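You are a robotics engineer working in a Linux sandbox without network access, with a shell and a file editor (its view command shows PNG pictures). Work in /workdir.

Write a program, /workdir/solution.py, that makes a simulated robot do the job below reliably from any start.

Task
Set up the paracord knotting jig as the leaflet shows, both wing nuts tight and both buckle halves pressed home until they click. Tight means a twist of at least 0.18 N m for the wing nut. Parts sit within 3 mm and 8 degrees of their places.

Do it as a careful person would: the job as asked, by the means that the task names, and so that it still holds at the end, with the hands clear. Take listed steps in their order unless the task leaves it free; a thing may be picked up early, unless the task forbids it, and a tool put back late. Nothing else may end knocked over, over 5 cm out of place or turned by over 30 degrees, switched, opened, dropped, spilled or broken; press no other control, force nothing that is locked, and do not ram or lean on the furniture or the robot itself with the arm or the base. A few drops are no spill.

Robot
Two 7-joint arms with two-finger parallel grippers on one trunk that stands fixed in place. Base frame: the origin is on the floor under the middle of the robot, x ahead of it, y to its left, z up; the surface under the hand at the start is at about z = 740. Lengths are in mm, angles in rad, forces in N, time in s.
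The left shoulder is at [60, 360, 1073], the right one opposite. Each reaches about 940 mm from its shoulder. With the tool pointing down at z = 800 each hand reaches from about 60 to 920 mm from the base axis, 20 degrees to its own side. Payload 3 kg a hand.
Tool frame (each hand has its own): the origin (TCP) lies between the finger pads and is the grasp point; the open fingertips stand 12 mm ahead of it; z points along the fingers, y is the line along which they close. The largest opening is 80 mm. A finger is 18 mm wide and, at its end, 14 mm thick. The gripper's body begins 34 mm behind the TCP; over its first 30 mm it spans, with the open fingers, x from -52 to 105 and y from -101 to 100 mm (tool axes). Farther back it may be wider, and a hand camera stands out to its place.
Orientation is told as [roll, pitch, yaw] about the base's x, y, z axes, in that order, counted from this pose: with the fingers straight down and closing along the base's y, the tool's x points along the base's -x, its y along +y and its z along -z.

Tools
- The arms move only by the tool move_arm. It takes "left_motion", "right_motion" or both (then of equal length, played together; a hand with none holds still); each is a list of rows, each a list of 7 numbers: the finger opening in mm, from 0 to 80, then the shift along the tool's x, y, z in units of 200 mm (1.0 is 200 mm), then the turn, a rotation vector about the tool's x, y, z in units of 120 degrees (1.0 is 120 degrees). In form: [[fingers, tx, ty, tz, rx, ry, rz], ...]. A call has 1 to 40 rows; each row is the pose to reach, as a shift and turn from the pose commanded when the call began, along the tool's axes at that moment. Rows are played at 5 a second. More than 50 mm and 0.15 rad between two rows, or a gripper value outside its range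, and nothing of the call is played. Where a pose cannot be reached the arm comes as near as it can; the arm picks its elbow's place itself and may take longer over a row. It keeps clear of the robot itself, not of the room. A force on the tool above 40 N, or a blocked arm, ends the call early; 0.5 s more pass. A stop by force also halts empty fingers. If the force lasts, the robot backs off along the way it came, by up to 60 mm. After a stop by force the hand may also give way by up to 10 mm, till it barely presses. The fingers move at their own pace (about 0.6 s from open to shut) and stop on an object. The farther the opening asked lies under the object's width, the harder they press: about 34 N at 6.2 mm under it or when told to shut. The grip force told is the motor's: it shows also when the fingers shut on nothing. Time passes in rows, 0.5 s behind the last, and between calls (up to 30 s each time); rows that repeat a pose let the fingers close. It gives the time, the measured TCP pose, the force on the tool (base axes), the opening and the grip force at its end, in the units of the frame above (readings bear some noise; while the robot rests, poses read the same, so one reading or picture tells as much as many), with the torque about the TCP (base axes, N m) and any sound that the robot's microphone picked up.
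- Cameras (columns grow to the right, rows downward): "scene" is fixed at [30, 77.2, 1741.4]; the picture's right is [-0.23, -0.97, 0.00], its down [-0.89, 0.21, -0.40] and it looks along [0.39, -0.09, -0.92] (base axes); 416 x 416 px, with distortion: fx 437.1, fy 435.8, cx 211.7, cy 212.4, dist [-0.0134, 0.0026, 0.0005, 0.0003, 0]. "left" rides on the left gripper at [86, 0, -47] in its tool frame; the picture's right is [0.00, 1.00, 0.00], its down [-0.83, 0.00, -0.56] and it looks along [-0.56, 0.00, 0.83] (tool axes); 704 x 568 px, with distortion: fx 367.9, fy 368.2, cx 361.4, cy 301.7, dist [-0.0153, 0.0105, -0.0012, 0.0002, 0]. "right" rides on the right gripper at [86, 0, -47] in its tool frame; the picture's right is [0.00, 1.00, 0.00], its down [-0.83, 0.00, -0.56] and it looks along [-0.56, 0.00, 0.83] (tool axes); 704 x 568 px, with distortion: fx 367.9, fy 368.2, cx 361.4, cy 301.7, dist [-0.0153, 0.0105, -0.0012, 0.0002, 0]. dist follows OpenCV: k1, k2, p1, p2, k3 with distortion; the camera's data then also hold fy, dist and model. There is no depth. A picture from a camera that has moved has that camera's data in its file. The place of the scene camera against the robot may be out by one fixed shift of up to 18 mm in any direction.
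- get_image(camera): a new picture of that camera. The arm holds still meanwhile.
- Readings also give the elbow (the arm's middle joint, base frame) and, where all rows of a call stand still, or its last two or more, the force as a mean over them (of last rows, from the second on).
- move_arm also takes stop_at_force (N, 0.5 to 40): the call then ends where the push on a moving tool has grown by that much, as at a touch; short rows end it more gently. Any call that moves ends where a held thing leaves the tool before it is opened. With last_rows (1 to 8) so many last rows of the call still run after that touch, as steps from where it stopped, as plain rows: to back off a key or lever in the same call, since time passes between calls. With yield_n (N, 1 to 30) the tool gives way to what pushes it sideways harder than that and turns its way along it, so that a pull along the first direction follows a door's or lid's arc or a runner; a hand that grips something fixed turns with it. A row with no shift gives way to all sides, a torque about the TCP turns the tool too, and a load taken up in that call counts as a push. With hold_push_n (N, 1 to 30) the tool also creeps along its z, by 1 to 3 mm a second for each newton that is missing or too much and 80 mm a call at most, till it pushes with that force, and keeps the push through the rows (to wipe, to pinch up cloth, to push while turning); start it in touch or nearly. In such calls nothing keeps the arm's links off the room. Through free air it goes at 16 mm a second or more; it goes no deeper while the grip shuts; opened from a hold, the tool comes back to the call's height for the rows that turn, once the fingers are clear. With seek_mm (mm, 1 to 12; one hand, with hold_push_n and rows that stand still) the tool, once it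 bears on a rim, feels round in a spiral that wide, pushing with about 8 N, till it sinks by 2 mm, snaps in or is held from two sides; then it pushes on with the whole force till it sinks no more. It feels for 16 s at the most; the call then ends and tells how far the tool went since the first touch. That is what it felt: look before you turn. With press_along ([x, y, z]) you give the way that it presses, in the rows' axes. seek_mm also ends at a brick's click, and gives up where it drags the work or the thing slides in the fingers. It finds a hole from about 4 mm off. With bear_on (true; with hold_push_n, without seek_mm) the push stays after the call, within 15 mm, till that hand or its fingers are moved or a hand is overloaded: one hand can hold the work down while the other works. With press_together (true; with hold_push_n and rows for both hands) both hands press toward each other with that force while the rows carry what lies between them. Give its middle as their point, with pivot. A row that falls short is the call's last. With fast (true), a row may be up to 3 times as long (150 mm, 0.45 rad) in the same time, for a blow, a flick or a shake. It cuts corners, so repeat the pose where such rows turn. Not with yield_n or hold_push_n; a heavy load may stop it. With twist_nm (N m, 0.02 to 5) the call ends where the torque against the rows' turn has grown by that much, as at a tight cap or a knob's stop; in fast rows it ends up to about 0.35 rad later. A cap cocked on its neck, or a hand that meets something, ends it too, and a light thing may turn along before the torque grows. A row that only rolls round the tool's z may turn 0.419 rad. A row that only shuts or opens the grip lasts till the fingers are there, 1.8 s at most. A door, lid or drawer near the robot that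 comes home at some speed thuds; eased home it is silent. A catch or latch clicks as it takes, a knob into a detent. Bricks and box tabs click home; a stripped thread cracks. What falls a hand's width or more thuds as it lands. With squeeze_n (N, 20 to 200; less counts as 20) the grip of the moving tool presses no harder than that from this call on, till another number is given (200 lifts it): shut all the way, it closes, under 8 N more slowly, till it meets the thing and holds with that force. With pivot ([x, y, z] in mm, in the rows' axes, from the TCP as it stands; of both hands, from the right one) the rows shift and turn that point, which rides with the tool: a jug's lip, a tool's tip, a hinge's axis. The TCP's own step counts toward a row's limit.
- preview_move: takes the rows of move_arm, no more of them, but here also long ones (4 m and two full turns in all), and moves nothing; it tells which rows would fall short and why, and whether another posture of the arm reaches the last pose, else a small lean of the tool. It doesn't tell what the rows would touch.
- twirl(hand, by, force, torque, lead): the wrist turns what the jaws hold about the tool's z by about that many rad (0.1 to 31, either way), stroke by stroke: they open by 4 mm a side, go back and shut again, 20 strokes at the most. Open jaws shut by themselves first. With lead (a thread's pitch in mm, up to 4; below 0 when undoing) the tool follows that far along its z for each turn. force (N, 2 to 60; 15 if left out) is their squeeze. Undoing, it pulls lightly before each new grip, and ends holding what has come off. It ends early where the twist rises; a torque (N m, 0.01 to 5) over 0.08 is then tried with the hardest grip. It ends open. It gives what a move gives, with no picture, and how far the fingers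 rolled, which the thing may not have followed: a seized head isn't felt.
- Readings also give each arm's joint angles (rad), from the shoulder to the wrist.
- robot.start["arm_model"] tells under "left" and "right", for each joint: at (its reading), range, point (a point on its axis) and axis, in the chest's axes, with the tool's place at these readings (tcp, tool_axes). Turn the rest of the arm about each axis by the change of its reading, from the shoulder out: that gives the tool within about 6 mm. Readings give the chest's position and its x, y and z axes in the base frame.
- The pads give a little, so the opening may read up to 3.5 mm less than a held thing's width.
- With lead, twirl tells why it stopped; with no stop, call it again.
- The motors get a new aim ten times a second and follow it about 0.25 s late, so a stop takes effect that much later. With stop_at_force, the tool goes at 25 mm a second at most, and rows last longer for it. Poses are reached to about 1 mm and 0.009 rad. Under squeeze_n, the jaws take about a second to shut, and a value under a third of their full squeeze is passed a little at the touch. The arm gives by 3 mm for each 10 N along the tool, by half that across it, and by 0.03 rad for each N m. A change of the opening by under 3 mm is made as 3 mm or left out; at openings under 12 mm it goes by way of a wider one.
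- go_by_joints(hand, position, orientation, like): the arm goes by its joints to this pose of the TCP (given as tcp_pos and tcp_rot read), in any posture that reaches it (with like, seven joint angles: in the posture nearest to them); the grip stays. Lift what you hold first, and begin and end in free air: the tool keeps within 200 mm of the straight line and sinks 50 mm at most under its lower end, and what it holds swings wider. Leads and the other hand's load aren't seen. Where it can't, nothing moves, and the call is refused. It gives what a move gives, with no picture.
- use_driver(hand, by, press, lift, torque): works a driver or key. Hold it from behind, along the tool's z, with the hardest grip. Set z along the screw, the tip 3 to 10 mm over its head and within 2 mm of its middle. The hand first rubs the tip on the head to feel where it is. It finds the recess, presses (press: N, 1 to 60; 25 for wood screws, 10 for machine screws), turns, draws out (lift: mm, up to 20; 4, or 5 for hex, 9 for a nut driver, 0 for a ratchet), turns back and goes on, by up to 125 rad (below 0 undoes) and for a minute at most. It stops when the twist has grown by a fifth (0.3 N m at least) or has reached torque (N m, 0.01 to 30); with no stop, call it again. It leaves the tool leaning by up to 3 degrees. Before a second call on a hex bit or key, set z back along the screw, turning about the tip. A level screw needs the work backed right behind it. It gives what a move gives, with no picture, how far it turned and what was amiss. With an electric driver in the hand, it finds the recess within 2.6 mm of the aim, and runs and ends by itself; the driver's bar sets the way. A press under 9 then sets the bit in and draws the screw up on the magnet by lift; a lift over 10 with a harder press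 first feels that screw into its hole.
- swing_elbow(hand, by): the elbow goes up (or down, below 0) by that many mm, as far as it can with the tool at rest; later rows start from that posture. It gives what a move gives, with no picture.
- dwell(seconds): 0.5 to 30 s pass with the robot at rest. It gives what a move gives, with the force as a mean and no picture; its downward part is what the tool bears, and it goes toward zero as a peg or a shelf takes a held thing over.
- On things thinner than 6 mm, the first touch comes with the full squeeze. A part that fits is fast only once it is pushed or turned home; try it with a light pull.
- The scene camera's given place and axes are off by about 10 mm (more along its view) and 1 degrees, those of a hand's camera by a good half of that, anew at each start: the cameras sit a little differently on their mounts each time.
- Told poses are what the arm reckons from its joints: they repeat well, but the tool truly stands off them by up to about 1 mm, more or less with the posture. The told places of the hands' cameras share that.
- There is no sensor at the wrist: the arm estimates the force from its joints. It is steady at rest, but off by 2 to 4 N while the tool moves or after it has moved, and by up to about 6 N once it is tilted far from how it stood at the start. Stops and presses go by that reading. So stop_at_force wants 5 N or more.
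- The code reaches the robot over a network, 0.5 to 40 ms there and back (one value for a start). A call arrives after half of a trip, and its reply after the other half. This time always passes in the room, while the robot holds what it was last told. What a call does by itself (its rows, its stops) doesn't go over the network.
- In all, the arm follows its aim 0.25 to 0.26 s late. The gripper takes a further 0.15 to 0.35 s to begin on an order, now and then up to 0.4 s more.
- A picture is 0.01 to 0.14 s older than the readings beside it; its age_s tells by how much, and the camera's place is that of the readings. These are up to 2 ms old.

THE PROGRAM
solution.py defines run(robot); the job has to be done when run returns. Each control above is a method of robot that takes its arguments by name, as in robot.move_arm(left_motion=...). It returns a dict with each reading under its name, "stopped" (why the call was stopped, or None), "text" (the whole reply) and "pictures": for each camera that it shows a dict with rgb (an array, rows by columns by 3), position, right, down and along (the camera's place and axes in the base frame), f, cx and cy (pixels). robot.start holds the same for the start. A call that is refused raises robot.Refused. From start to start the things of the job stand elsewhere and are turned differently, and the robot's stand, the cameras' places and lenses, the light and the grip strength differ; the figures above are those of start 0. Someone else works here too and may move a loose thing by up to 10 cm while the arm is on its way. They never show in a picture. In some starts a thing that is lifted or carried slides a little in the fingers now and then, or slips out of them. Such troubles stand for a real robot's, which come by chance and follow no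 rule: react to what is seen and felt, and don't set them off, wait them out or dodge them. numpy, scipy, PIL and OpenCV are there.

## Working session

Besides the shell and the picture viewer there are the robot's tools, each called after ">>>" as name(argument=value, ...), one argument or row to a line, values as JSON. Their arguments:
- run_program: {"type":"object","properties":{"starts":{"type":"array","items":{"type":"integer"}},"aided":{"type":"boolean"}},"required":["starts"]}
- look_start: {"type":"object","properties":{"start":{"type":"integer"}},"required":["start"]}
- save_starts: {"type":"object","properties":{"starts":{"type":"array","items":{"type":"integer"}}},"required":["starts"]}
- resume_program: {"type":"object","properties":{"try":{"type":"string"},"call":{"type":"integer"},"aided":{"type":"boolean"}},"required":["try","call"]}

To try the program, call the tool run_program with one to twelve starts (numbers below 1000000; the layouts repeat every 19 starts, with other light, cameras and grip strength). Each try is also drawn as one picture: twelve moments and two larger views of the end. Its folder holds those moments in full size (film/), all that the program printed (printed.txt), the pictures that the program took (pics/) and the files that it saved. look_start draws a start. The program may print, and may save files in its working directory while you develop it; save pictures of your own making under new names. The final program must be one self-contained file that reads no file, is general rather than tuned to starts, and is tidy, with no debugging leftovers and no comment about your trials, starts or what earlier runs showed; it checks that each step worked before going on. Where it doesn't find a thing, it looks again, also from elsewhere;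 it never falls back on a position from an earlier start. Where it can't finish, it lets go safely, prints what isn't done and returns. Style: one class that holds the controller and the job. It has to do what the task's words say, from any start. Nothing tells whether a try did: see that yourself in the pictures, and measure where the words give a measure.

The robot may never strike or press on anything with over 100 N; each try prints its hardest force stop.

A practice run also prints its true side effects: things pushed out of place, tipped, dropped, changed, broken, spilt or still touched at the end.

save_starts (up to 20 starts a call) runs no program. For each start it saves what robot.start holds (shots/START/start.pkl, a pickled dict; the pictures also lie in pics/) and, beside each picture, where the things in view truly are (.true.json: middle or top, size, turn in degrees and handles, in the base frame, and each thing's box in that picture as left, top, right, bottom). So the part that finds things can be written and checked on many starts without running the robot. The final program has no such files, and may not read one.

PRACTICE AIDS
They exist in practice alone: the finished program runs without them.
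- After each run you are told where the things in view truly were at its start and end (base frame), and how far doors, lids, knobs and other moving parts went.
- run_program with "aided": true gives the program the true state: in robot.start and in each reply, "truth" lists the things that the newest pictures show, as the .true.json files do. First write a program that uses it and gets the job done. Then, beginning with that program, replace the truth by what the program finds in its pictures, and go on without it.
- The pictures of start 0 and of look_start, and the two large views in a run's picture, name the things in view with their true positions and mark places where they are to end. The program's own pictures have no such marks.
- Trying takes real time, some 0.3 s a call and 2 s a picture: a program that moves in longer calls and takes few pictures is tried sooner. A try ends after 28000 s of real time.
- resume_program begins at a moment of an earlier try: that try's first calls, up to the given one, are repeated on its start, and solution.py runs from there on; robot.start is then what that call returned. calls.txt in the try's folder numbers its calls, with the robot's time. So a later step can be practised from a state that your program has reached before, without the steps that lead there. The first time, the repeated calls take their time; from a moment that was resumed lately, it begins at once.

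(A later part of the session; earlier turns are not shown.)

```bash
cd /workdir; cat src/a_geom.py src/b_shape.py src/c_view.py
```

```text
import re
from contextlib import suppress
from functools import cache
from itertools import product
from types import SimpleNamespace as Record

import cv2
import numpy as np
from scipy.ndimage import gaussian_filter
from scipy.spatial import ConvexHull
from scipy.spatial.transform import Rotation

# ---------------------------------------------------------------- poses (4 x 4, mm)

X, Y, Z = np.eye(3)
TOOL_DOWN = np.diag([-1.0, 1.0, -1.0])


def pose(position=(0, 0, 0), turn=(0, 0, 0)):
    """A pose from a position and a rotation vector or matrix."""
    turn = np.asarray(turn, float)
    result = np.eye(4)
    result[:3, :3] = turn if turn.ndim == 2 else Rotation.from_rotvec(turn).as_matrix()
    result[:3, 3] = position
    return result


def flat(x, y, z, yaw=0.0):
    return pose((x, y, z), Z * yaw)


def inverse(T):
    return np.linalg.inv(T)


def apply(T, points):
    return np.asarray(points, float) @ T[:3, :3].T + T[:3, 3]


def moved(T, shift):
    return pose(T[:3, 3] + shift, T[:3, :3])


def turn_of(T):
    return Rotation.from_matrix(T[:3, :3]).as_rotvec()


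def yaw_of(T):
    return np.arctan2(T[1, 0], T[0, 0])


def wrap(angle, period=2 * np.pi):
    return (angle + period / 2) % period - period / 2


def norm(v):
    return np.linalg.norm(v, axis=-1)


def unit(v):
    return v / np.maximum(norm(v), 1e-9)[..., None]


def changed(record, **fields):
    return Record(**{**vars(record), **fields})


def other_than(records, *left_out):
    return [record for record in records if not any(record is other for other in left_out)]


def tool_pose(position, yaw=0.0, lean=0.0):
    """The tool pointing down; a lean above 0 lowers its camera side."""
    return flat(*position, yaw) @ pose(turn=TOOL_DOWN) @ pose(turn=-Y * lean)


# ---------------------------------------------------------------- shapes: convex pieces and surface marks

def box(xs, ys, zs):
    return np.array([(x, y, z) for x in xs for y in ys for z in zs], float)


def circle(x, y, z, radius, count=24):
    a = np.arange(count) * 2 * np.pi / count
    return np.column_stack([x + radius * np.cos(a), y + radius * np.sin(a), np.full(count, z)])


def rectangle(x, y, z, length, width):
    return np.array([(x + i * length / 2, y + j * width / 2, z) for i, j in ((1, 1), (-1, 1), (-1, -1), (1, -1))])


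def lathe(profile, x=0.0, y=0.0):
    """A convex body of revolution from (height, radius) pairs."""
    return np.vstack([circle(x, y, z, radius) for z, radius in profile])


def shape(pieces, marks=(), step=1.5):
    """Points along all edges, with the normals of the two faces that meet there.

    Marks are closed outlines on faces, anticlockwise as seen from outside."""
    edges, planes = [], []
    for piece in pieces:
        hull = ConvexHull(piece)
        planes.append(np.unique(hull.equations.round(4), axis=0))
        normals = hull.equations[:, :3]
        for face, others in enumerate(hull.neighbors):
            for corner, other in enumerate(others):
                if other > face and normals[face] @ normals[other] < 0.9999:
                    edges.append((*piece[np.delete(hull.simplices[face], corner)], normals[face], normals[other], 0))
    for mark in marks:
        out = unit(np.cross(mark[1] - mark[0], mark[2] - mark[1]))
        edges += [(a, b, out, out, 1) for a, b in zip(mark, np.roll(mark, 1, axis=0))]
    rows = []
    for a, b, first, second, is_mark in edges:
        length = norm(b - a)
        count = max(1, round(length / step))
        for t in (np.arange(count) + 0.5) / count:
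            rows.append([*(a + t * (b - a)), *(b - a) / length, *first, *second, is_mark, length / count / step])
    rows = np.array(rows)
    sparse = rows[np.unique(np.floor(rows[:, :3] / 4), axis=0, return_index=True)[1], :3]
    return Record(sparse=np.vstack([sparse, *pieces]), points=rows[:, :3], along=rows[:, 3:6], first=rows[:, 6:9], second=rows[:, 9:12],
                  mark=rows[:, 12] > 0, weight=rows[:, 13], crease=(rows[:, 6:9] * rows[:, 9:12]).sum(1) < 0.6,
                  planes=np.vstack(planes), starts=np.cumsum([0] + [len(p) for p in planes[:-1]]), pieces=pieces)


def only(body, chosen):
    """The same body with only the chosen edge points."""
    keys = "points", "along", "first", "second", "mark", "weight", "crease"
    return changed(body, **{key: getattr(body, key)[chosen] for key in keys})


def hidden(body, T, points, eye):
    """Which of the points the body at pose T hides from the eye."""
    back = inverse(T)
    near = apply(back, points) @ body.planes[:, :3].T + body.planes[:, 3] + 0.15
    far = body.planes[:, :3] @ apply(back, eye) + body.planes[:, 3] + 0.15
    with np.errstate(divide="ignore", invalid="ignore"):
        t = near / (near - far)
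    enters = np.maximum.reduceat(np.where(near > 0, np.where(far > 0, 2.0, t), 0.0), body.starts, axis=1)
    leaves = np.minimum.reduceat(np.where((near <= 0) & (far > 0), t, 1.0), body.starts, axis=1)
    return (enters < leaves).any(1)


# ---------------------------------------------------------------- pictures and edge fitting

def told_pose(picture):
    u, _, v = np.linalg.svd(np.column_stack([picture[key] for key in ("right", "down", "along")]))
    return pose(picture["position"], u @ v)


def make_view(picture, told, mount=np.eye(4)):
    """A picture freed of distortion, with its camera's pose; mount corrects the told pose."""
    rgb = np.asarray(picture["rgb"], np.float32)
    lens = np.array([[picture["f"], 0, picture["cx"]], [0, picture.get("fy", picture["f"]), picture["cy"]], [0, 0, 1]])
    maps = cv2.initUndistortRectifyMap(lens, np.array(picture.get("dist", [0.0] * 5)), None, lens, rgb.shape[1::-1], 5)
    image = cv2.remap(rgb, *maps, cv2.INTER_CUBIC, borderMode=cv2.BORDER_REPLICATE).clip(0, 255)
    return Record(image=image, told=told, camera=told @ mount, lens=lens, focal=lens.diagonal()[:2],
                  blockers=[], masks={}, fields={})


def behind(view, blockers):
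    """The same view, with these (body, pose) in the way."""
    return changed(view, blockers=blockers, masks={})


def project(view, points):
    local = apply(inverse(view.camera), points)
    return local[..., :2] / np.maximum(local[..., 2:], 1.0) * view.focal + view.lens[:2, 2]


def sample(image, pixels):
    grid = np.asarray(pixels, np.float32).reshape(len(pixels), -1, 2)
    values = cv2.remap(image, grid, None, cv2.INTER_LINEAR, borderMode=cv2.BORDER_REPLICATE)
    return values.reshape(*np.shape(pixels)[:-1], -1)


def in_sight(view, points, border=4):
    pixels = project(view, points)
    seen = (pixels > border).all(1) & (pixels < np.array(view.image.shape[1::-1]) - 1 - border).all(1)
    for body, T in view.blockers:
        if seen.any():
            seen[seen] = ~hidden(body, T, points[seen], view.camera[:3, 3])
    return seen


def outline(view, body, T):
    """The body's edge points that show in the view, or None; share is the part not cut off or covered."""
    eye = view.camera[:3, 3]
    sight = unit(apply(inverse(T), eye) - body.points)
    first, second = (body.first * sight).sum(1), (body.second * sight).sum(1)
    rim = (first > 0) != (second > 0)
    facing = np.minimum(first, second) > 0.12
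    index = np.flatnonzero(rim | facing & (body.crease | body.mark))
    index = index[~hidden(body, T, apply(T, body.points[index]), eye)]
    points = apply(T, body.points[index])
    tangent = project(view, points + 0.5 * body.along[index] @ T[:3, :3].T) - project(view, points)
    length = 2 * norm(tangent) * norm(points - eye) / view.focal[0]
    weight = body.weight[index] * np.minimum(length, 1) * np.where(rim | body.mark, 1.0, 0.4)[index]
    seen = in_sight(view, points)
    if seen.sum() < 8:
        return None
    tangent = unit(tangent[seen])
    return Record(points=points[seen], pixels=project(view, points[seen]), tangent=tangent, weight=weight[seen],
                  normal=tangent[:, ::-1] * [1, -1], share=weight[seen].sum() / weight.sum())


def stress_colour(values):
    """Changes of colour count more than changes of brightness, which shadows make too."""
    return 1.5 * values - values.mean(-1, keepdims=True)


def find_edges(view, line, reach):
    """For each outline point the offset (px) of the best edge along its normal, and that edge's strength."""
    steps = np.arange(-reach - 1.5, reach + 1.6, 0.5)
    spots = (line.pixels[:, None, None] + steps[:, None, None] * line.normal[:, None, None]
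             + np.array([-1.0, 0.0, 1.0])[:, None] * line.tangent[:, None, None])
    profile = sample(view.image, spots).mean(2)
    slope = profile[:, 3:] + profile[:, 2:-1] - profile[:, 1:-2] - profile[:, :-3]
    strength = norm(stress_colour(slope / (profile.mean(1, keepdims=True) + 12))) / 2
    left, middle, right = strength[:, :-2], strength[:, 1:-1], strength[:, 2:]
    at = (steps[2:-3] + steps[3:-2]) / 2
    peaks = np.where((middle >= left) & (middle > right), middle, 0.0)
    best = np.argmax(peaks / (peaks + 0.25) * np.exp(-0.5 * (at / reach) ** 2), axis=1)
    a, b, c, peak = (v[np.arange(len(best)), best] for v in (left, middle, right, peaks))
    return at[best] + np.clip(0.25 * (a - c) / np.minimum(a - 2 * b + c, -1e-6), -0.25, 0.25), peak


def pixel_rates(view, line, T):
    """How far each outline point moves along its normal (px) per mm and rad of the frame T."""
    local = apply(inverse(view.camera), line.points)
    scaled = line.normal * view.focal / local[:, 2:]
    push = np.column_stack([scaled, -(scaled * local[:, :2]).sum(1) / local[:, 2]]) @ view.camera[:3, :3].T
    return np.hstack([push @ T[:3, :3], np.cross(line.points - T[:3, 3], push) @ T[:3, :3]])


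def edge_trust(offset, strength, reach):
    return strength ** 2 / (strength ** 2 + 0.12 ** 2) / (1 + (offset / (0.3 * reach)) ** 2)


def support(view, body, T):
    """The part of the outline that lies on edges of the picture, and the part that is in sight."""
    line = outline(view, body, T)
    if line is None:
        return 0.0, 0.0
    offset, strength = find_edges(view, line, 2)
    hits = strength ** 2 / (strength ** 2 + 0.1 ** 2) * np.exp(-0.5 * (offset / 0.8) ** 2)
    return np.average(hits, weights=line.weight), line.share


def refine(views, body, T, frame, slack, reaches=(4, 3, 2, 1.5, 1.5)):
    """Fit the pose to the edges. It may shift and turn in the given frame by about slack (3 mm, 3 rad)."""
    slack, state = np.asarray(slack, float), np.zeros(6)
    held = inverse(frame) @ T
    for reach in reaches:
        now = frame @ pose(state[:3], state[3:])
        found = [(v, line) for v in views if (line := outline(v, body, now @ held))]
        if not found:
            break
        rates = np.vstack([pixel_rates(v, line, now) for v, line in found]) * slack
        offset, strength = np.hstack([find_edges(v, line, reach) for v, line in found])
        weight = np.hstack([line.weight for _, line in found])
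        step, drift = np.zeros(6), state / np.maximum(slack, 1e-9)
        for width in (2.0, 1.3, 1.0):
            trust = weight * edge_trust(offset - rates @ step, strength, reach * width)
            step = np.linalg.solve(rates.T * trust @ rates + np.eye(6), rates.T @ (trust * offset) - drift)
        state += step * slack
    return frame @ pose(state[:3], state[3:]) @ held


def firmness(view, body, T):
    """How firmly the edges in the view hold the pose: the inverse of its covariance, in its own axes."""
    line = outline(view, body, T)
    if line is None:
        return np.zeros((6, 6))
    rates = pixel_rates(view, line, T)
    return rates.T * (line.weight * edge_trust(*find_edges(view, line, 1.5), 1.5)) @ rates


def edge_field(view, blur):
    """Per pixel the three entries of the colour gradient's tensor."""
    if view.fields.get("blur") != blur:
        smooth = stress_colour(np.log(cv2.GaussianBlur(view.image, (0, 0), blur) + 12))
        gx, gy = (cv2.Sobel(smooth, cv2.CV_32F, *d) * (0.25 * blur) for d in ((1, 0), (0, 1)))
        view.fields.update(blur=blur, edges=np.dstack([(gx * gx).sum(2), (gx * gy).sum(2), (gy * gy).sum(2)]))
    return view.fields["edges"]


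def edge_response(view, pixels, normals, blur):
    """How clearly an edge runs through each pixel at right angles to its normal, from 0 to 1."""
    xx, xy, yy = np.moveaxis(sample(edge_field(view, blur), pixels), -1, 0)
    nx, ny = np.moveaxis(normals, -1, 0)
    across = np.maximum(xx * nx * nx + 2 * xy * nx * ny + yy * ny * ny, 0)
    edge = np.maximum(np.sqrt(across) - np.sqrt(np.maximum(xx + yy - across, 0)), 0)
    return edge / (edge + 0.2)


def glance(view, body, rotations, positions, blur):
    """A quick measure of support for many poses at once."""
    sight = unit(((view.camera[:3, 3] - positions)[:, None] @ rotations) - body.points)
    first, second = (body.first * sight).sum(2), (body.second * sight).sum(2)
    weight = np.where((first > 0) != (second > 0), 1, (np.minimum(first, second) > 0.12) * np.maximum(body.mark, 0.4 * body.crease))
    pixels, ahead = (project(view, points @ rotations.transpose(0, 2, 1) + positions[:, None])
                     for points in (body.points, body.points + body.along))
    edges = edge_response(view, pixels, unit(ahead - pixels)[..., ::-1] * [1, -1], blur)
    edges = np.where(sample(clear_mask(view), pixels)[..., 0] > 0.5, edges, 0.1)
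    return (edges * weight).sum(1) / (weight.sum(1) + 2)


def sweep(view, body, poses, span, axes=(X, Y), blur=1.2):
    """Slide each pose by up to span along two axes; gives (score, pose) of its best place, best first."""
    results = []
    for T in poses:
        line = outline(view, body, T)
        if line is None:
            continue
        keep = slice(None, None, 1 + len(line.points) // 160)
        points, pixels = line.points[keep], line.pixels[keep]
        step = 1.3 * blur * norm(T[:3, 3] - view.camera[:3, 3]) / view.focal[0]
        ticks = np.arange(-int(span / step), int(span / step) + 1) * step
        shifts = np.array([(a, b) for a in ticks for b in ticks])
        rates = np.stack([project(view, points + axis) - pixels for axis in axes], 1)
        edges = edge_response(view, pixels[:, None] + shifts @ rates, line.normal[keep, None], blur)
        scores = np.average(edges, axis=0, weights=line.weight[keep])
        results.append((scores.max(), moved(T, shifts[scores.argmax()] @ np.array(axes))))
    return sorted(results, key=lambda r: -r[0])
```

```bash
cd /workdir; cat src/d_parts.py src/e_hand.py src/f_colour.py; cat dev/harness.py
```

```text
# ---------------------------------------------------------------- the jig (origins on the parts' undersides, z up)

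def both(half):
    return -half, half


TABLE = 740.0
STUDS = {"red": -175.0, "blue": 73.0}
STUD_Y, STUD_HEIGHT = -22.0, 44.0
PEG_HOLES, FID_HOLE, HOLE_Y = (-160.0, -105.0, -50.0, 5.0), 60.0, 38.0
POCKET_X, BOARD_HEIGHT = 150.0, 20.0
BOARD_HALF, RACK_HALF = np.array([200.0, 55.0]), np.array([105.0, 48.0])
ROD_PLACES = [(i * 14.5, j * 14.5) for i in (1, -1) for j in (1, -1)]

BOARD = shape(
    [box(both(200), both(55), (-18.4, 0))]
    + [lathe([(0, 2.9), (43, 2.9)], x, STUD_Y) for x in STUDS.values()]
    + [lathe([(0, 2.9), (11, 2.9)], x, STUD_Y) for x in (STUDS["red"] + 30, STUDS["blue"] - 30)],
    [circle(x, HOLE_Y, 0, 4.2) for x in PEG_HOLES]
    + [circle(FID_HOLE, HOLE_Y, 0, 3.4), rectangle(-60, 14.1, 0, 260.2, 12.2), rectangle(POCKET_X, 0, 0, 57.2, 57.2)],
    step=2.5)

RULER = shape([box((-191, 71), (7.5, 20.7), (-1, 0))], step=300)
RACK = shape([box(both(105), both(48), (-BOARD_HEIGHT, 0))], step=2.5)
RACK_HOLES = {"rod": [(x, y) for x in (-75.5, -25, 25, 75.5) for y in both(24)], "fid": [(75, 20), (-75, -20)]}
LEAFLET = shape([apply(pose(turn=Y * 0.56), box((0, 3), both(212), (0, 300)))], step=4)
STAND = shape([*LEAFLET.pieces, box((0, 185), both(212), (0, 3))], step=4)
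STAND_COVER = shape([piece * (1, 1.03, 1) for piece in STAND.pieces], step=400)
SURROUNDINGS = [shape([piece], step=4000) for piece in (  # from the foot of the leaflet, behind the board's middle
    box(both(2000), both(2000), (-40, 0)),  # the bench
    box((196, 400), both(2000), (0, 2000)),  # the wall, with its light switch
    box((-330, 195), (-2000, -550), (0, 70)), box((-20, 195), (-2000, -550), (0, 270)))]  # the next workplace


def prongs(x, zs):
    return [box((x - 2.1, x + 2.1), (y - 2, y + 2), zs) for y in (-8.7, 0, 8.7)]


def strap_loop(z):
    sides = [box(both(3.6), (sign * 11.7, sign * 14.8), (z, z + 6)) for sign in (1, -1)]
    return sides + [box(both(3.4), both(14.8), (z + 6, z + 10.6))]


def square_plate(half, height, hole, *more):
    return shape([box(both(half), both(half), (0, height))], [circle(*p, height, hole) for p in ROD_PLACES] + [*more])


END_BLOCK, MATE_X = box(both(43.9), both(19.9), (0, 26)), 33.0
END_HOLES = [circle(x, 0, 26, 3.6) for x in (-28, 2)]
WING = [(6.5, 2.5), (15.0, 6.9), (17.7, 19.1), (12.0, 20.0), (6.5, 9.0)]
BODIES = {
    "red block": shape([END_BLOCK, box((27.9, 38.1), both(14.8), (26, 45.8))],
                       END_HOLES + [rectangle(MATE_X, 0, 45.8, 6.6, 23.4)]),
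    "blue block": shape([END_BLOCK, box((27.9, 38.1), both(14.8), (26, 30)), *prongs(MATE_X, (30, 47.7))], END_HOLES),
    "collar": shape([lathe([(0, 10.05), (1, 11.05), (8.7, 11.05), (9.7, 10.05)])], [circle(0, 0, 9, 3.5)], 1.0),
    "wing nut": shape([lathe([(0, 7.4), (11, 7.4)])]
                      + [np.array([(x, sign * r, z) for r, z in WING for x in both(1.5)]) for sign in (1, -1)],
                      [circle(0, 0, 11, 3.2)], 1.0),
    "orange buckle": shape([box(both(5.2), both(14.8), (16.5, 26.2)), *prongs(0, (0, 16.5)), *strap_loop(26.2)], step=1.0),
    "purple buckle": shape([box(both(5.2), both(14.8), zs) for zs in ((0, 18.3), (18.3, 21.8))] + strap_loop(21.8),
                           [rectangle(0, 0, 0, 6.6, 23.2)[::-1]], 1.0),
    "rod block": square_plate(28, 36, 5.45, circle(0, 0, 36, 6.05)),
    "ball": shape([lathe([(14.25 * (1 - np.cos(a)), 14.25 * np.sin(a) + 0.01) for a in np.linspace(0, np.pi, 13)])]),
    "rod": shape([lathe([(0, 3.2), (1.8, 5), (82.7, 5)]), lathe([(82.7, 3), (94, 3), (95.4, 1.85)])]),
    "spacer": square_plate(25, 10, 3.75),
    "peg": shape([lathe([(0, 2.25), (1.6, 3.85), (15.2, 3.85)]), lathe([(15.2, 6.85), (17.8, 6.85), (22.3, 4.8)]),
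                  lathe([(22.3, 4.8), (27.3, 4.8)]),
                  lathe([(27.3, 4.8), (30.5, 6.85), (38.6, 6.85), (40.7, 4.9)])], [circle(0, 0, 40.7, 4.9)], 1.0),
    "fid": shape([lathe([(0, 1.5), (1.4, 2.9), (66, 2.9), (79.7, 0.85)])]),
}


def rest(body, turn, period, level=0.0, seat=0.0):
    """A way to lie: the part's pose over its middle on the ground, its extent and the turn that repeats it.

    Level is the height at which its colour shows best from above, seat how deep it stands in a rack's hole."""
    corners = apply(pose(turn=turn), np.vstack(body.pieces))
    low, high = corners.min(0), corners.max(0)
    volumes = np.array([ConvexHull(piece).volume for piece in body.pieces])
    bulky = [piece for piece, share in zip(body.pieces, volumes / volumes.max()) if share > 0.045]
    core, skin = (np.vstack([scale * piece[::1 + len(piece) // 9] + (1 - scale) * piece.mean(0) for piece in bulky])
                  for scale in (0.55, 0.92))
    return Record(pose=pose([*-(low + high)[:2] / 2, -low[2] - seat], turn), size=high - low, period=period, seat=seat,
                  upright=not np.any(turn), rolled=False, toppled=False, righted=None,
                  level=(level or 0.7 * (high - low)[2]) - seat, body=only(body, body.points[:, 2] >= seat - 0.1),
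                  core=core[core[:, 2] >= seat], skin=skin)


def tipped(body, way, yaw, period=2 * np.pi, **marks):
    """The way to lie after a quarter turn out of another, with what was the top toward x."""
    turn = turn_of(pose(turn=Y * np.pi / 2) @ flat(0, 0, 0, yaw) @ way.pose)
    return changed(rest(body, turn, period), righted=way, **marks)


def make_kind(name, count, tone, level, period, rolls=(), seat=0.0, falls=()):
    """A kind of part. It may stand in a rack or on the ground, or lie on its side, rolled by one of these angles.

    After a fall it may also have toppled out of the last of these rests, in one of the given directions."""
    body = BODIES[name]
    standing = rest(body, Z * 0, period, level)
    lying = [tipped(body, standing, roll, rolled=abs(roll) > 0.25) for roll in rolls]
    toppled = [tipped(body, [standing, *lying][-1], yaw, toppled=True) for yaw in falls]
    toppled += [tipped(body, way, 0, period, toppled=True) for way in toppled if name == "rod block"]  # upside down
    return Record(name=name, count=count, tone=tone, body=body, period=period, standing=standing, lying=[*lying, None][0],
                  rests=[rest(body, Z * 0, period, level, seat)] * (seat > 0) + [standing, *lying], toppled=toppled)


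KINDS = {kind.name: kind for kind in [
    make_kind("red block", 1, "red", 22, 2 * np.pi, falls=both(np.pi / 2)),
    make_kind("blue block", 1, "blue", 22, 2 * np.pi, falls=both(np.pi / 2)),
    make_kind("collar", 2, "white", 8, 0, falls=[0]),
    make_kind("wing nut", 2, "steel", 14, np.pi, [0, 0.17, -0.17, 0.34, -0.34]),
    make_kind("orange buckle", 1, "red", 32, np.pi, [0], 15, falls=[np.pi / 2]),
    make_kind("purple buckle", 1, "purple", 27, np.pi, [0], 15, falls=[np.pi / 2]),
    make_kind("rod block", 1, "dark wood", 30, np.pi / 2, falls=[0]),
    make_kind("ball", 1, "yellow", 17, 0),
    make_kind("rod", 4, "steel", 89, 0, [0], 15),
    make_kind("spacer", 1, "black", 8, np.pi / 2, falls=[0]),
    make_kind("peg", 4, "yellow", 37, 0, [0], 15),
    make_kind("fid", 1, "green", 60, 0, [0], 15),
]}
SEARCH_ORDER = ["red block", "blue block", "rod block", "spacer", "ball", "collar", "orange buckle", "purple buckle",
                "peg", "fid", "rod", "wing nut"]  # the plainest first


# ---------------------------------------------------------------- the hand and its camera

def fingers(opening):
    """The finger ends as their own camera sees them, in the tool frame."""
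    side = [(-7.7, -6.15), (9.0, -6.15), (9.0, 8.2), (7.0, 10.8), (-5.7, 10.8), (-7.7, 8.2)]
    pieces = []
    for sign in (1, -1):
        y = lambda *offsets: [sign * (opening / 2 + offset) for offset in offsets]
        pieces += [np.array([(x, at, z) for x, z in side for at in ys]) for ys in (y(-0.45, 9.1), y(9.1, 14.0))]
        pieces.append(np.vstack([box((-7.7, 9), y(7.9, 15.3), [-6.16]), box(both(10.5), y(15.2, 23.1), [-20.3])]))
    return shape(pieces, step=1.0)


@cache
def finger_cover(opening):
    """What the fingers hide from a camera, with a little margin."""
    ys = [sign * (opening / 2 + np.array([-0.7, 15.0, 18.0, 36.0])) for sign in (1, -1)]
    return shape([np.vstack([box(both(9.8), y[:2], (-6.5, 11.5)), box(both(12), y[2:], [-36])]) for y in ys], step=50)


def twist_map(T, frame):
    """Turns a small motion, told in the frame's axes, into the same motion in T's axes."""
    D = inverse(T) @ frame
    R = D[:3, :3]
    return np.block([[R, np.cross(D[:3, 3], R.T).T], [np.zeros((3, 3)), R]])


def seat_camera(view):
    """The camera's rough seat on its mount, from where it sees the open fingers."""
    pads, bare = fingers(view.opening), changed(view, blockers=[], camera=view.told)
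    right, down, _ = view.told[:3, :3].T
    sight = unit(view.tool[:3, 3] - view.told[:3, 3])
    tries = [moved(view.tool, sight * depth) for depth in np.arange(-24, 24.1, 1.2)]
    seats = [refine([bare], pads, T, T, [3] * 3 + [0.01] * 3, (5, 4, 3, 2, 1.5))
             for _, T in sweep(bare, pads, tries, 18, (right, down), 2.0)[:8]]
    seat = max(seats, key=lambda T: support(bare, pads, T)[0])
    mount = inverse(view.told) @ view.tool @ inverse(seat) @ view.told
    view.camera = view.told @ mount
    return mount


def calibrate(views, board):
    """The camera's true seat on its mount and the board's pose, from views of the board and the open fingers."""
    pads, mount = fingers(views[0].opening), seat_camera(views[0])
    bare = [behind(view, []) for view in views]
    state, start = np.r_[mount[:3, 3], turn_of(mount), np.zeros(4)], board
    spread = np.array([9, 9, 9, 0.015, 0.015, 0.015, 9, 9, 2, 0.1])
    wobble = np.diag(np.array([0.3] * 3 + [0.001] * 3) ** 2)
    for round_, reaches in enumerate([(7, 5, 4, 3, 2), (4, 3, 2, 1.5), (2, 1.5, 1.5)]):
        normal = np.diag(spread ** -2.0)
        pull = -normal @ state
        for view, clear in zip(views, bare):
            view.camera = clear.camera = view.told @ mount
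            guess = board if round_ else sweep(view, BOARD, [board], 14, blur=2.0)[0][1]
            for seen, body, T, begin in ((view, BOARD, board, guess), (clear, pads, view.tool, view.tool)):
                fit = refine([seen], body, begin, T, [3] * 3 + [0.02] * 3, reaches)
                trust = firmness(seen, body, fit) / 4
                trust = np.linalg.solve(np.eye(6) + trust @ wobble * (1.0 if body is BOARD else 0.5), trust)
                gap = np.r_[(inverse(T) @ fit)[:3, 3], turn_of(inverse(T) @ fit)]
                rates = np.hstack([-twist_map(T, view.camera), np.eye(6)[:, [0, 1, 2, 5]] * (body is BOARD)])
                normal += rates.T @ trust @ rates
                pull += rates.T @ trust @ gap
        state = state + np.linalg.solve(normal, pull)
        mount, board = pose(state[:3], state[3:6]), start @ flat(*state[6:])
    for view in views:
        view.camera = view.told @ mount
    return mount, board


# ---------------------------------------------------------------- colours, as logarithms against the green mat

TONES = {  # ranges of brightness, red over green and blue over green
    "mat": [(-9, 9), (-0.25, 0.28), (-0.25, 0.2)],
    "red": [(-9, 9), (1.15, 9), (-9, 0.45)],
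    "blue": [(-9, 9), (-9, 0.5), (0.45, 9)],
    "purple": [(-9, 9), (0.55, 9), (0.5, 9)],
    "yellow": [(-9, 9), (0.15, 1.2), (-9, -0.52)],
    "green": [(-9, 9), (-9, 0.15), (-9, -0.35)],
    "white": [(0.4, 9), (0.36, 0.78), (0.02, 0.42)],
    "steel": [(-0.3, 9), (0.36, 0.78), (0.02, 0.42)],
    "black": [(-9, 0.25), (0.33, 0.76), (0.08, 0.45)],
    "light wood": [(0.4, 9), (0.6, 1.05), (-0.5, -0.08)],
    "dark wood": [(-9, 0.62), (0.7, 1.2), (-0.45, 0.12)],
}
PALE_TONES = {"white", "steel"}  # they look alike, and like the ruler on the board
DULL_TONES = ("white", "steel", "black", "dark wood")  # the room around the mat has these too


def alike(kind, other):
    return kind.tone == other.tone or {kind.tone, other.tone} <= PALE_TONES


def mat_colour(image):
    """The mat's mean colour, or None where too little of it shows."""
    red, green, blue = np.moveaxis(image[::3, ::3], -1, 0)
    mat = (green > 1.3 * red) & (green > 1.1 * blue) & (green < 1.9 * blue) & (green > 25)
    return np.median(image[::3, ::3][mat], axis=0) if mat.mean() > 0.04 else None


def tone_mask(view, tone):
    """1 where the picture shows this tone, else 0."""
    if "tones" not in view.fields:
        log = np.log((cv2.GaussianBlur(view.image, (0, 0), 0.8) + 2) / (view.mat + 2).astype(np.float32))
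        log = np.dstack([log.mean(2), log[..., 0] - log[..., 1], log[..., 2] - log[..., 1]])
        view.fields["tones"] = {name: np.packbits(cv2.inRange(log, *zip(*ranges)), axis=1) for name, ranges in TONES.items()}
    return np.unpackbits(view.fields["tones"][tone], axis=1, count=view.image.shape[1]).astype(np.float32)



# ================================================================ dev harness
import pickle, io, base64, time, traceback
np.set_printoptions(precision=2, suppress=True, linewidth=200)
_IDS = {id(k): ('k', n) for n, k in KINDS.items()}
_IDS.update({id(w): ('w', n, i) for n, k in KINDS.items() for i, w in enumerate(k.rests + k.toppled)})
_IDS.update({id(s): ('s', i) for i, s in enumerate(STEPS)})
class _P(pickle.Pickler):
    def persistent_id(s, o): return _IDS.get(id(o))
class _U(pickle.Unpickler):
    def persistent_load(s, p): return KINDS[p[1]] if p[0] == 'k' else STEPS[p[1]] if p[0] == 's' else (KINDS[p[1]].rests + KINDS[p[1]].toppled)[p[2]]
class Proxy:
    def __init__(s, r, n=0): s.r, s.n, s.start, s.Refused, s.truth, s.t, s.stops = r, n, r.start, r.Refused, None, 0, ''; s.J=[]
    def __getattr__(s, name):
        def f(**kw):
            s.n += 1; out = getattr(s.r, name)(**kw); s.t = out.get('time_s', s.t)
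            txt = out.get('text', '')
            extra = [l for l in txt.split('\n') if l and 'joints allow' not in l and 'every row is' not in l and not l.startswith(('time_s', 'left_', 'right_', 'chest')) and name != 'get_image' and l != s.stops and not l.startswith('hardest press')]
            s.stops = next((l for l in txt.split('\n') if l.startswith('stops so far')), s.stops)
            if extra and 'FORCE' not in ''.join(extra).replace('the force on the tool changed by as much as was asked','FORCE'): print(f'   [{s.n} {name}]', ' / '.join(extra).replace('the force on the tool changed by as much as was asked','FORCE').split('; the commanded')[0][:260])
            if name!='get_image' and 'left_tcp_pos' in out: s.J.append((s.n,[[out[f'{h}_{k}'] for k in ('tcp_pos','tcp_rot','joint angles','contact_force')] for h in ('left','right')]))
            if out.get('truth') is not None: s.truth = out['truth']
            return out
        return f
KNOWN = ('text', 'stopped', 'time_s', 'pictures', 'truth')
class Dev(JigSetter):
    def __init__(s, robot):
        s.notes = []
        if CFG.get('resume'):
            n, st = _U(io.BytesIO(base64.b64decode(CFG['resume']))).load(); s.failures = 0; s.__dict__.update(st); s.robot = Proxy(robot, n); vars(s.scene).setdefault('last_seen', []); [setattr(h, 'home', tool_pose(PARKING * (1, h.side, 1))) for h in s.hands]
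        else: super().__init__(Proxy(robot))
    def checkpoint(s):
        b = io.BytesIO(); _P(b).dump((s.robot.n, {k: v for k, v in s.__dict__.items() if k not in ('robot', 'notes', 'last_shows', 'do_step', 'open_steps')}))
        open(f'ck{s.robot.n}.pkl', 'wb').write(b.getvalue()); s.save()
    def save(s):
        with open('notes.pkl', 'wb') as f: _P(f).dump(s.notes+[('joints',0,s.robot.J)])
    def look(s, hand, opening=None):
        v = super().look(hand, opening); v.call = s.robot.n; v.hand = hand.name
        s.notes.append(('view', v.call, hand.name, v.tool, v.told, v.camera, v.opening, s.robot.truth)); return v
    def say(s, *a): print(f'{s.robot.n:4d} {s.robot.t:6.1f}', *a, flush=True)
    def note(s, tag, *a):
        if tag in ('load', 'base', 'check', 'board'):
            if tag == 'load' or a[0] < 0.5 or norm(a[1][:3, 3]) > (2.5 if tag == 'board' else 0.7): s.say(tag, round(a[0], 2), a[1][:3, 3], np.degrees(turn_of(a[1])).round(1), *[round(x, 1) for x in a[2:] if isinstance(x, float)])
        elif tag == 'shows':
            s.notes.append(('shows', a[4].call, *a[:4])); s.last_shows = a
        elif tag == 'confirm':
            if a[0] < 0.5 or norm(a[1]) > 3 or not a[2]: s.say(tag, round(a[0], 2), a[1], a[2])
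        elif tag == 'plan':
            p = a[0]
            if p.cost < np.inf: s.say('plan', p.part.kind.name, p.part.pose[:3, 3].round(), p.hand.name, 'cost %.2f lean %.2f' % (p.cost, p.grip.lean), 'yaw %.2f' % attitude(p.hand.side, p.part.pose @ p.turn @ p.grip.pose)[0][2])
            else: s.say('no plan')
        else: s.say(tag, *[np.round(x, 2) if isinstance(x, (float, np.ndarray, np.floating)) else x for x in a])
    def gauge_base(s, view, step):
        T = super().gauge_base(view, step); hand = s.hands[view.hand == 'right']
        s.notes.append(('fit', view.call, [(hand.held.kind.name, view.tool @ hand.held.pose)] if hand.held else [])); s.notes[-1][2].append((step.base, T)); return T
    def do_step(s, step):
        s.checkpoint(); s.say('==', [t is step for t in STEPS].index(True), step.kind.name); s.last_shows = None; super().do_step(step)
        a = s.last_shows; s.last_shows = None
        if a: s.say('shows', round(a[1], 2), round(a[2], 2), a[3][:3, 3].round(1), np.degrees(turn_of(a[3])).round(1))
    def take_stock(j, views):
        super().take_stock(views); j.say('stock', j.scene.board[:2, 3].round(), len(j.scene.racks), ' '.join(f'{p.kind.name[:3]}{getattr(p,"score",0)*100:.0f}' for p in j.loose), 'MISSING', [k.name for k in KINDS.values() if j.missing(k)])
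    def check_places(s, views, parts):
        s.notes.append(('fitted', views[-1].call, [v.call for v in views], s.scene.board, [(p.step, p.pose) for p in s.fitted])); super().check_places(views, parts)
    def recover(s):
        s.checkpoint(); super().recover()
    def state(s, hand, tag=''):
        s.say(tag, hand.name, s.tool(hand)[:3, 3], 'F', s.read(hand, 'contact_force'), 'T', s.read(hand, 'wrist_torque'), 'w', s.read(hand, 'gripper_width'), s.read(hand, 'gripper_force'))
def run(robot):
    job = Dev(robot)
    import contextlib, sys
    with open('log.txt', 'w') as f, contextlib.redirect_stdout(f):
        try: experiment(job)
        except Exception: print('CRASH', traceback.format_exc()[-700:])
    job.save()
    L = open('log.txt').read().splitlines()
    print('\n'.join(L if CFG.get('verbose') else [l[:130] for l in L if l.startswith(('Trouble', 'CRASH', 'Not done')) or 'leant' in l][:9] + [f'{job.robot.n} calls {job.robot.t} s, fitted {len(job.fitted)}']))
```

```bash
cd /workdir; cat src/g_find.py src/h_space.py
```

```text
# ---------------------------------------------------------------- finding things

def clear_mask(view):
    """Where nothing that is known blocks the view."""
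    if len(view.blockers) not in view.masks:
        mask = view.masks[len(view.blockers)] = np.ones(view.image.shape[:2], np.float32)
        for body, T in view.blockers:
            for piece in body.pieces:
                pixels = project(view, apply(T, piece)).clip(-3000, 3000).astype(np.int32)
                cv2.fillConvexPoly(mask, cv2.convexHull(pixels), 0.0)
        mask[[0, -1]] = mask[:, [0, -1]] = 0
    return view.masks[len(view.blockers)]


def make_grid(low, high, step):
    xs, ys = (np.arange(a, b, step) for a, b in zip(low, high))
    return Record(places=np.dstack(np.meshgrid(xs, ys)), step=step, size=(len(xs), len(ys)))


def tone_map(views, tone, grid, z):
    """For each grid place at level z: the share of the views that show the tone there, and how many views show it."""
    votes, seen = np.zeros((2, *grid.size[::-1]), np.float32)
    for view in views:
        back = inverse(view.camera)
        warp = view.lens @ np.column_stack([back[:3, :2] * grid.step, apply(back, [*grid.places[0, 0], z])])
        depth = apply(back, np.dstack([grid.places, np.full(votes.shape, z)]))[..., 2] if warp[2, :2].any() else 1
        shown, clear = (cv2.warpPerspective(mask, warp, grid.size, flags=cv2.INTER_LINEAR | cv2.WARP_INVERSE_MAP)
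                        for mask in (tone_mask(view, tone), clear_mask(view)))
        votes += shown * clear * (depth > 0)
        seen += clear * (depth > 0)
    return votes / np.maximum(seen, 0.5), seen


def inside(T, half, places):
    """Which places lie over the rectangle with this pose and half size."""
    return (abs((places[..., :2] - T[:2, 3]) @ T[:2, :2]) < half).all(-1)


def patch_scores(share, grid, size, band, yaw):
    """Weighs a turned rectangle against the two fullest of the four bands along its sides."""
    reach = int((norm(np.array(size)) / 2 + 1.5 * band) / grid.step) + 1
    places = np.dstack(np.meshgrid(*[np.arange(-reach, reach + 1) * grid.step] * 2))
    x, y = np.array(size) / 2
    zones = [((0, 0), (x, y))] + [((sign * (x + band), 0), (band / 2, y)) for sign in (1, -1)] \
        + [((0, sign * (y + band)), (x, band / 2)) for sign in (1, -1)]
    kernels = [inside(flat(0, 0, 0, yaw) @ flat(*middle, 0), half, places).astype(np.float32) for middle, half in zones]
    inner, *sides = (cv2.filter2D(share, -1, kernel / kernel.sum(), borderType=0) for kernel in kernels)
    return inner - np.sort(sides, axis=0)[2:].mean(0)


def find_patches(share, grid, size, band, yaws, count, allowed=1.0):
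    """The best places (score, x, y, yaw) for a rectangle of one tone, each at least its width from the others."""
    scores = np.array([patch_scores(share, grid, size, band, yaw) for yaw in yaws])
    best, found = scores.max(0) * allowed, []
    for _ in range(count):
        at = np.unravel_index(best.argmax(), best.shape)
        found.append((best[at], *grid.places[at], yaws[scores[:, at[0], at[1]].argmax()]))
        best[inside(flat(*found[-1][1:3], 0, found[-1][3]), np.maximum(size, 13) * 0.9, grid.places)] = 0
    return found


def find_mat(views, grid, z):
    """The pose and half size of the mat on the bench."""
    mat = cv2.morphologyEx((tone_map(views, "mat", grid, z)[0] > 0.6).astype(np.uint8), cv2.MORPH_OPEN, np.ones((3, 3)))
    _, labels, stats, _ = cv2.connectedComponentsWithStats(mat)
    large = 1 + np.flatnonzero(stats[1:, cv2.CC_STAT_AREA] > 0.1 * stats[1:, cv2.CC_STAT_AREA].max())
    middle, size, angle = cv2.minAreaRect(grid.places[np.isin(labels, large)].astype(np.float32))
    return flat(*middle, z, np.radians(angle)), np.array(size) / 2


def backing(views, body, T):
    """How well the edges of all views bear out the pose."""
    hits, shares = np.array([support(view, body, T) for view in views]).T
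    return (hits * shares).sum() / max(shares.sum(), 0.8)


def find_slabs(views, body, tone, grid, z, size):
    """The board or the racks: (backing, pose) of the likeliest places, best first."""
    share, seen = tone_map(views, tone, grid, z)
    share = np.where(seen > 0.5, (share + 1 - tone_map(views, "mat", grid, z)[0]) / 2, 0.4).astype(np.float32)
    results = []
    for _, x, y, yaw in find_patches(share, grid, size, 14, np.arange(45) * np.pi / 45, 4):
        view = max(views, key=lambda v: support(v, body, flat(x, y, z, yaw))[1])
        fits = []
        for turn in (0, np.pi):
            tries = sweep(view, body, [flat(x, y, z, yaw + turn + d) for d in np.arange(-3, 4) * 0.02], 14, blur=1.5)
            fits += [refine(views, body, T, T, [4, 4, 0, 0, 0, 0.03]) for _, T in tries[:1]]
        results += sorted([(backing(views, body, T), T) for T in fits], key=lambda r: -r[0])[:1]
    return sorted(results, key=lambda r: -r[0])


def find_leaflet(views, board):
    """The leaflet's pose, from the part of the mat behind the board that its stand covers."""
    grid = make_grid(board[:2, 3] + (40, -400), board[:2, 3] + (300, 400), 3)
    covered = (tone_map(views, "mat", grid, TABLE)[0] < 0.1).astype(np.float32)
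    guesses = [flat(x, y, TABLE, yaw) @ pose((-50, 0, 0))
               for _, x, y, yaw in find_patches(covered, grid, (100, 424), 12, np.arange(-10, 11) * 0.02, 3)]
    views = [behind(view, view.blockers + [(BOARD, moved(board, 3 * X))]) for view in views]
    tries = [guesses[0] @ flat(0, 0, 0, angle) for angle in np.arange(-4, 5) * 0.02]
    guesses += [T for view in views[:2] for _, T in sweep(view, LEAFLET, tries, 70, blur=2.0)[:1]]
    fits = [refine(views, LEAFLET, T, T, [5, 8, 0, 0, 0, 0.02], (8, 6, 4, 3, 2)) for T in guesses]
    return max(fits, key=lambda T: backing(views, LEAFLET, T))


def likeness(views, kind, way, T):
    """How much the views show a part of this kind at this pose: by its edges and by its colour."""
    points, shown, seen = apply(T, way.core), 0.0, 0.0
    for view in views:
        pixels = project(view, points)
        clear = sample(clear_mask(view), pixels)
        shown += (sample(tone_mask(view, kind.tone), pixels) * clear).sum()
        seen += max(clear.sum(), 0.5 * in_sight(view, points).sum())
    return backing(views, way.body, T) * min(1.0, 0.3 + 2 * shown / max(seen, 1)) - 0.07 * way.toppled


def lay(views, kind, way, ground, yaws, span):
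    """The best fit of a part that rests this way near this spot of ground, turned by one of the yaws."""
    poses = [pose(ground[:3, 3], Z * yaw) @ pose(turn=ground[:3, :3]) @ way.pose for yaw in yaws]
    shown = lambda view: in_sight(view, apply(poses[0], way.core)).mean()
    views = [view for view in views if shown(view) > 0.3]
    best = Record(kind=kind, score=0.0, pose=poses[0], way=way)
    for view in sorted(views, key=lambda v: norm(v.camera[:3, 3] - ground[:3, 3]) / shown(v) ** 2)[:2]:
        for _, T in sweep(view, way.body, poses, span)[:2]:
            middle = pose(apply(T, way.core).mean(0))
            T = refine(views, way.body, T, middle, [3, 3, 0, 0, 0, 0.1 * (way.period > 0)], (3, 2, 1.5, 1.5))
            score = likeness(views, kind, way, T)
            if score > best.score:
                best.score, best.pose = score, T
    return best


def fit_freely(views, kind, way, seed):
    """The best fit of a part near the seed, at any height and slant. A swarm of poses closes in on its colour and edges."""
    near = seed + 20 * np.vstack([np.eye(3), -np.eye(3)])
    views = sorted(views, key=lambda view: -in_sight(view, near).mean() / norm(view.camera[:3, 3] - seed))[:4]
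    aways = [cv2.distanceTransform((tone_mask(view, kind.tone) * clear_mask(view) < 0.5).astype(np.uint8), cv2.DIST_L2, 3)
             for view in views]
    random, centred, size = np.random.default_rng(0), moved(way.pose, -Z * way.size[2] / 2), way.size.max()
    sketch = only(kind.body, random.choice(len(kind.body.points), 100 if kind.period else 250, replace=False))
    free = np.array([1, 1, 1, way.upright or kind.period > 0, 1, way.period > 0])
    states = np.r_[seed, 0, 0, 0] + free * random.normal(0, [size / 4, size / 4, 10, 0.2, 0.3, 9], (3000, 6))
    for width in 8 * 0.83 ** np.arange(13):
        frames = Rotation.from_euler("xyz", states[:, 3:]).as_matrix()
        rotations, positions = frames @ centred[:3, :3], frames @ centred[:3, 3] + states[:, :3]
        cloud = way.skin @ rotations.transpose(0, 2, 1) + positions[:, None]
        scores = np.minimum(cloud[..., 2].min(1) - TABLE, 0) / 10
        for view, away in zip(views, aways):
            pixels = project(view, cloud)
            colour = np.maximum(np.exp(-sample(away, pixels) / max(width, 2)), 0.4 - sample(clear_mask(view), pixels)).mean((1, 2))
            scores += (0.3 + colour) * (0.2 + glance(view, sketch, rotations, positions, max(round(width / 2), 1.2)))
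        best = states[np.argsort(-scores)[:50]]
        scatter = free * random.normal(0, 0.6 * width, (600, 6)) / np.repeat([1, size / 2], 3)
        states = np.vstack([best, np.repeat(best, 12, 0) + scatter])
    fits, middle = [], pose(best[0, :3], Rotation.from_euler("xyz", best[0, 3:]).as_matrix())
    for yaw in (0, np.pi):
        frame = middle @ flat(0, 0, 0, yaw)
        T = refine(views, way.body, frame @ centred, frame, free * np.repeat([3, 0.08], 3), (5, 4, 3, 3, 2, 1.5))
        fits.append(Record(kind=kind, score=likeness(views, kind, way, T), pose=T, way=way))
    return max(fits, key=lambda fit: fit.score)


def telling(kind, grid, scene):
    """Where the kind's tone means something."""
    return inside(scene.mat, scene.mat_half + 6, grid.places) | (kind.tone not in DULL_TONES)


def likely_rests(kind, scene):
    """The ways that a part of this kind may lie: toppled too, if one has been lost."""
    return kind.rests + kind.toppled * any(lost is kind for lost, _ in scene.last_seen)


def find_strays(views, kind, grid, scene, region, others):
    """Fits of parts that may have landed on top of something or lean against it."""
    others = [other for other in others if alike(kind, other.kind)]
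    views = [behind(view, view.blockers + [(other.kind.body, other.pose) for other in others]) for view in views]
    region = clear_of(others, grid, region & telling(kind, grid, scene))
    seeds = [np.minimum(place, (np.inf, np.inf, TABLE + 35)) for lost, place in scene.last_seen if lost is kind][-3:]
    levels = TABLE + np.arange(4, 125, 6.0)
    maps = (tone_map(views, kind.tone, grid, z) for z in levels)
    volume = gaussian_filter([share * np.minimum(seen, 3) * region for share, seen in maps], (0.7, 2, 2))
    for _ in range(5):
        level, row, column = np.unravel_index(volume.argmax(), volume.shape)
        if volume[level, row, column] > 0.25:
            seeds.append(np.r_[grid.places[row, column], levels[level]])
        volume[:, norm(grid.places - grid.places[row, column]) < 30] = 0
    ways = [way for way in likely_rests(kind, scene) if way.toppled or way is kind.standing or way is kind.lying]
    fits = [fit_freely(views, kind, way, seed) for seed in seeds for way in ways]
    level = lambda fit: (fit.pose @ inverse(fit.way.pose))[2, 2] > (0.8 if fit.way.upright else 0.5)
    return [changed(fit, score=fit.score - 0.06) for fit in fits if level(fit) and not overlaps(fit, others)]


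def find_candidates(views, kind, way, grid, scene, region, count, thorough):
    """Fits of parts that lie this way in the region: on the table, on or in a rack, or on the board."""
    on_racks = np.any([inside(T, RACK_HALF, grid.places) for T in scene.racks], axis=0)
    on_board = inside(scene.board, BOARD_HALF, grid.places)
    top, spots = scene.board[2, 3], []
    levels = [(top - BOARD_HEIGHT, ~on_racks & ~on_board), (top, on_racks | on_board & thorough)]
    for z, allowed in [(top, on_racks)] if way.seat else levels:
        share = tone_map(views, kind.tone, grid, z + way.level)[0] * telling(kind, grid, scene)
        yaws = np.arange(0, min(way.period, np.pi), np.pi / 12) if way.period else [0.0]
        if (share * allowed * region).any():
            patches = find_patches(share, grid, way.size[:2] * 0.95, 8, yaws, count, allowed & region)
            spots += [(*patch, z) for patch in patches if patch[0] > 0.08]
    spots = [spot[1:] for spot in sorted(spots, reverse=True)[:count] if spot[0] > 0.3 * max(spots)[0] or thorough]
    holes = [apply(T, (*hole, 0)) for T in scene.racks for hole in RACK_HOLES.get(kind.name, []) if way.seat]
    spots += [(x, y, 0, z) for x, y, z in holes if region[norm(grid.places - (x, y)) < 3].any()]
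    turns = np.arange(0, way.period, min(0.17, 7 / norm(way.size[:2]))) if way.period else np.zeros(1)
    return [lay(views, kind, way, flat(x, y, z, yaw), turns, 6 + 0.14 * max(way.size[:2])) for x, y, yaw, z in spots]


def covers(body, T, places, margin):
    """Which places lie under the body, or within the margin of it."""
    sides = ConvexHull(apply(T, np.vstack(body.pieces))[:, :2]).equations
    return np.all([places[..., :2] @ side[:2] + side[2] < margin for side in sides], axis=0)


def overlaps(part, others):
    """Whether the part takes up much the same ground as one of the others."""
    core = apply(part.pose, part.way.core)
    return any(covers(other.kind.body, other.pose, core, 1).mean() > 0.3 for other in others)


def clear_of(parts, grid, region):
    """The region without the ground that these parts take up."""
    for part in parts:
        region = region & ~covers(part.kind.body, part.pose, grid.places, 3)
    return region


def distinct(fits, least):
    """The best of the fits that reach this score, without those that show the same part again."""
    chosen = []
    for fit in sorted(fits, key=lambda fit: -fit.score):
        if fit.score > least and not overlaps(fit, chosen):
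            chosen.append(fit)
    return chosen


def find_parts(views, kind, count, grid, scene, region, others, thorough):
    """Fits of parts of one kind that lie flat in the region, clear of the others; count of them are wanted."""
    region, fits = clear_of(others, grid, region), []
    for way in likely_rests(kind, scene):
        found = find_candidates(views, kind, way, grid, scene, region, count + 2 + 4 * thorough, thorough)
        fits += [fit for fit in found if not overlaps(fit, others)]
        if len(distinct(fits, 0.5)) >= count and way.seat and not thorough:
            break
    return fits


# ---------------------------------------------------------------- room to move

SHOULDER = np.array([60.0, 360.0, 1073.0])
UPPER_ARM, FOREARM = 326.6, 392.8
PARKING, EASY_POSTURE = np.array([320.0, 500.0, 1050.0]), [0, -0.6, 0, 2.6, 0, 1.0, 0]
ROLL_RANGE, WRIST_BACK, ARM_FOLDED, ARM_STRAIGHT = 2.75, -0.45, 210.0, 708.0


@cache
def hand_shape(opening):
    """The hand in the tool frame. The finger ends are cut short, since they have to come near the ground."""
    pieces = [np.vstack([box(both(22), both(102), [-34]), box(both(33), both(103), (-50, -105))]),
              box((-53, -30), both(22), (-46, -100)),
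              np.vstack([box([30], both(25), (-44, -100)), box([106], both(25), (-57, -100))]),
              lathe([(-100, 55), (-300, 60)])[::2]]
    for sign in (1, -1):
        y = lambda outer: (sign * opening / 2, sign * (opening / 2 + outer))
        pieces += [box(both(9), y(14), (-6, 8)), np.vstack([box(both(9), y(15), [-6]), box(both(12), y(34), [-34])])]
    return shape(pieces, step=7)


def distance(body, T, points):
    """How far the nearest of the points lies outside the body."""
    over = apply(inverse(T), points) @ body.planes[:, :3].T + body.planes[:, 3]
    return np.maximum.reduceat(over, body.starts, axis=1).min(initial=999.0)


def gaps(body, T, obstacles):
    """The body's gap to each obstacle (body, pose) that is near."""
    mine, result = apply(T, body.sparse), [99.0]
    for other, U in obstacles:
        theirs = apply(U, other.sparse)
        near_them = ((mine > theirs.min(0) - 25) & (mine < theirs.max(0) + 25)).all(1)
        near_me = ((theirs > mine.min(0) - 25) & (theirs < mine.max(0) + 25)).all(1)
        if near_them.any() or near_me.any():
            result.append(min(distance(other, U, mine[near_them]), distance(body, T, theirs[near_me])))
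    return np.array(result)


def nearby(obstacles, T):
    """The obstacles that a hand at this place might touch."""
    return [(body, U) for body, U in obstacles if distance(body, U, T[:3, 3] + Z * [[0], [80]]) < 170]


def attitude(side, T):
    """The tool's swing off the vertical (two angles), its yaw, and its roll off the middle of the last joint."""
    axis = np.cross(-Z, T[:3, 2])
    swing = unit(axis) * np.arctan2(norm(axis), -T[2, 2])
    middle = np.arctan2(T[1, 3] - side * SHOULDER[1], T[0, 3] - SHOULDER[0]) - side * np.pi / 4
    roll = wrap(yaw_of(pose(turn=-swing) @ T @ pose(turn=TOOL_DOWN)) - middle)
    return np.array([swing[0], swing[1], middle + roll]), roll


def between(side, start, end, shift, turn):
    """Poses from start to end at most this far apart, turning the way that the last joint can go."""
    first, last = attitude(side, start)[0], attitude(side, end)[0]
    way = end[:3, 3] - start[:3, 3]
    count = int(np.ceil(max(norm(way) / shift, norm(last - first) / turn, 1)))
    poses = []
    for t in np.arange(1, count + 1) / count:
        angles = first + t * (last - first)
        poses.append(pose(start[:3, 3] + t * way, [*angles[:2], 0]) @ tool_pose((0, 0, 0), angles[2]))
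    return poses


def leeway(side, T):
    """How much nearer to the shoulder the wrist could come (mm) and how much farther, and the wrist's bend."""
    flange = T[:3, 3] - 207 * T[:3, 2] - SHOULDER * (1, side, 1)
    wrist = flange - 88 * unit(flange - (flange @ T[:3, 2]) * T[:3, 2])
    length = norm(wrist)
    corner = np.clip((FOREARM ** 2 + length ** 2 - UPPER_ARM ** 2) / (2 * FOREARM * length), -1, 1)
    bend = np.arccos(wrist @ T[:3, 2] / length) - np.arccos(corner) - 0.21
    return min(length - ARM_FOLDED, 200 * (bend - WRIST_BACK)), ARM_STRAIGHT - length, bend


def into_reach(side, T, least=(25, 25)):
    """The pose, moved away from the shoulder or toward it till the arm has that much leeway both ways."""
    for _ in range(150):
        folded, stretched = np.less(leeway(side, T)[:2], least)
        if folded == stretched:
            break
        T = moved(T, (2 if folded else -2) * unit((T[:3, 3] - SHOULDER * (1, side, 1)) * (1, 1, 0)))
    return T


def above(T, height):
    """The tool drawn up from this pose, in the plane of its pads."""
    return moved(T, height * unit(Z - T[2, 1] * T[:3, 1]))


def strain(side, T):
    """How awkward the pose is for the arm on this side; infinite where it is out of reach."""
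    (inward, outward, bend), roll = leeway(side, T), abs(attitude(side, T)[1])
    if min(inward, outward) < 0 or roll > ROLL_RANGE or -side * T[1, 3] > 340:
        return np.inf
    across = max(0, *-side * apply(T, [(0, 0, 0), (0, 0, -180)])[:, 1])
    return 1.5 * np.exp(-outward / 25) + 3 * np.exp(-outward / 4) + 1.5 * np.exp(-inward / 12) + (4.6 + 4 * T[2, 2]) * np.exp(-bend / 0.3) \
        + 0.6 * (roll / ROLL_RANGE) ** 4 + 4 * np.exp((roll - ROLL_RANGE) / 0.08) \
        + 0.1 * abs(wrap(yaw_of(T) - np.pi)) + across / 500 + (across / 300) ** 4


def turns(period):
    """The turns about its axis after which a part looks the same."""
    return np.array([flat(0, 0, 0, yaw) for yaw in np.arange(0, 2 * np.pi - 0.01, period or np.pi / 12)])
```

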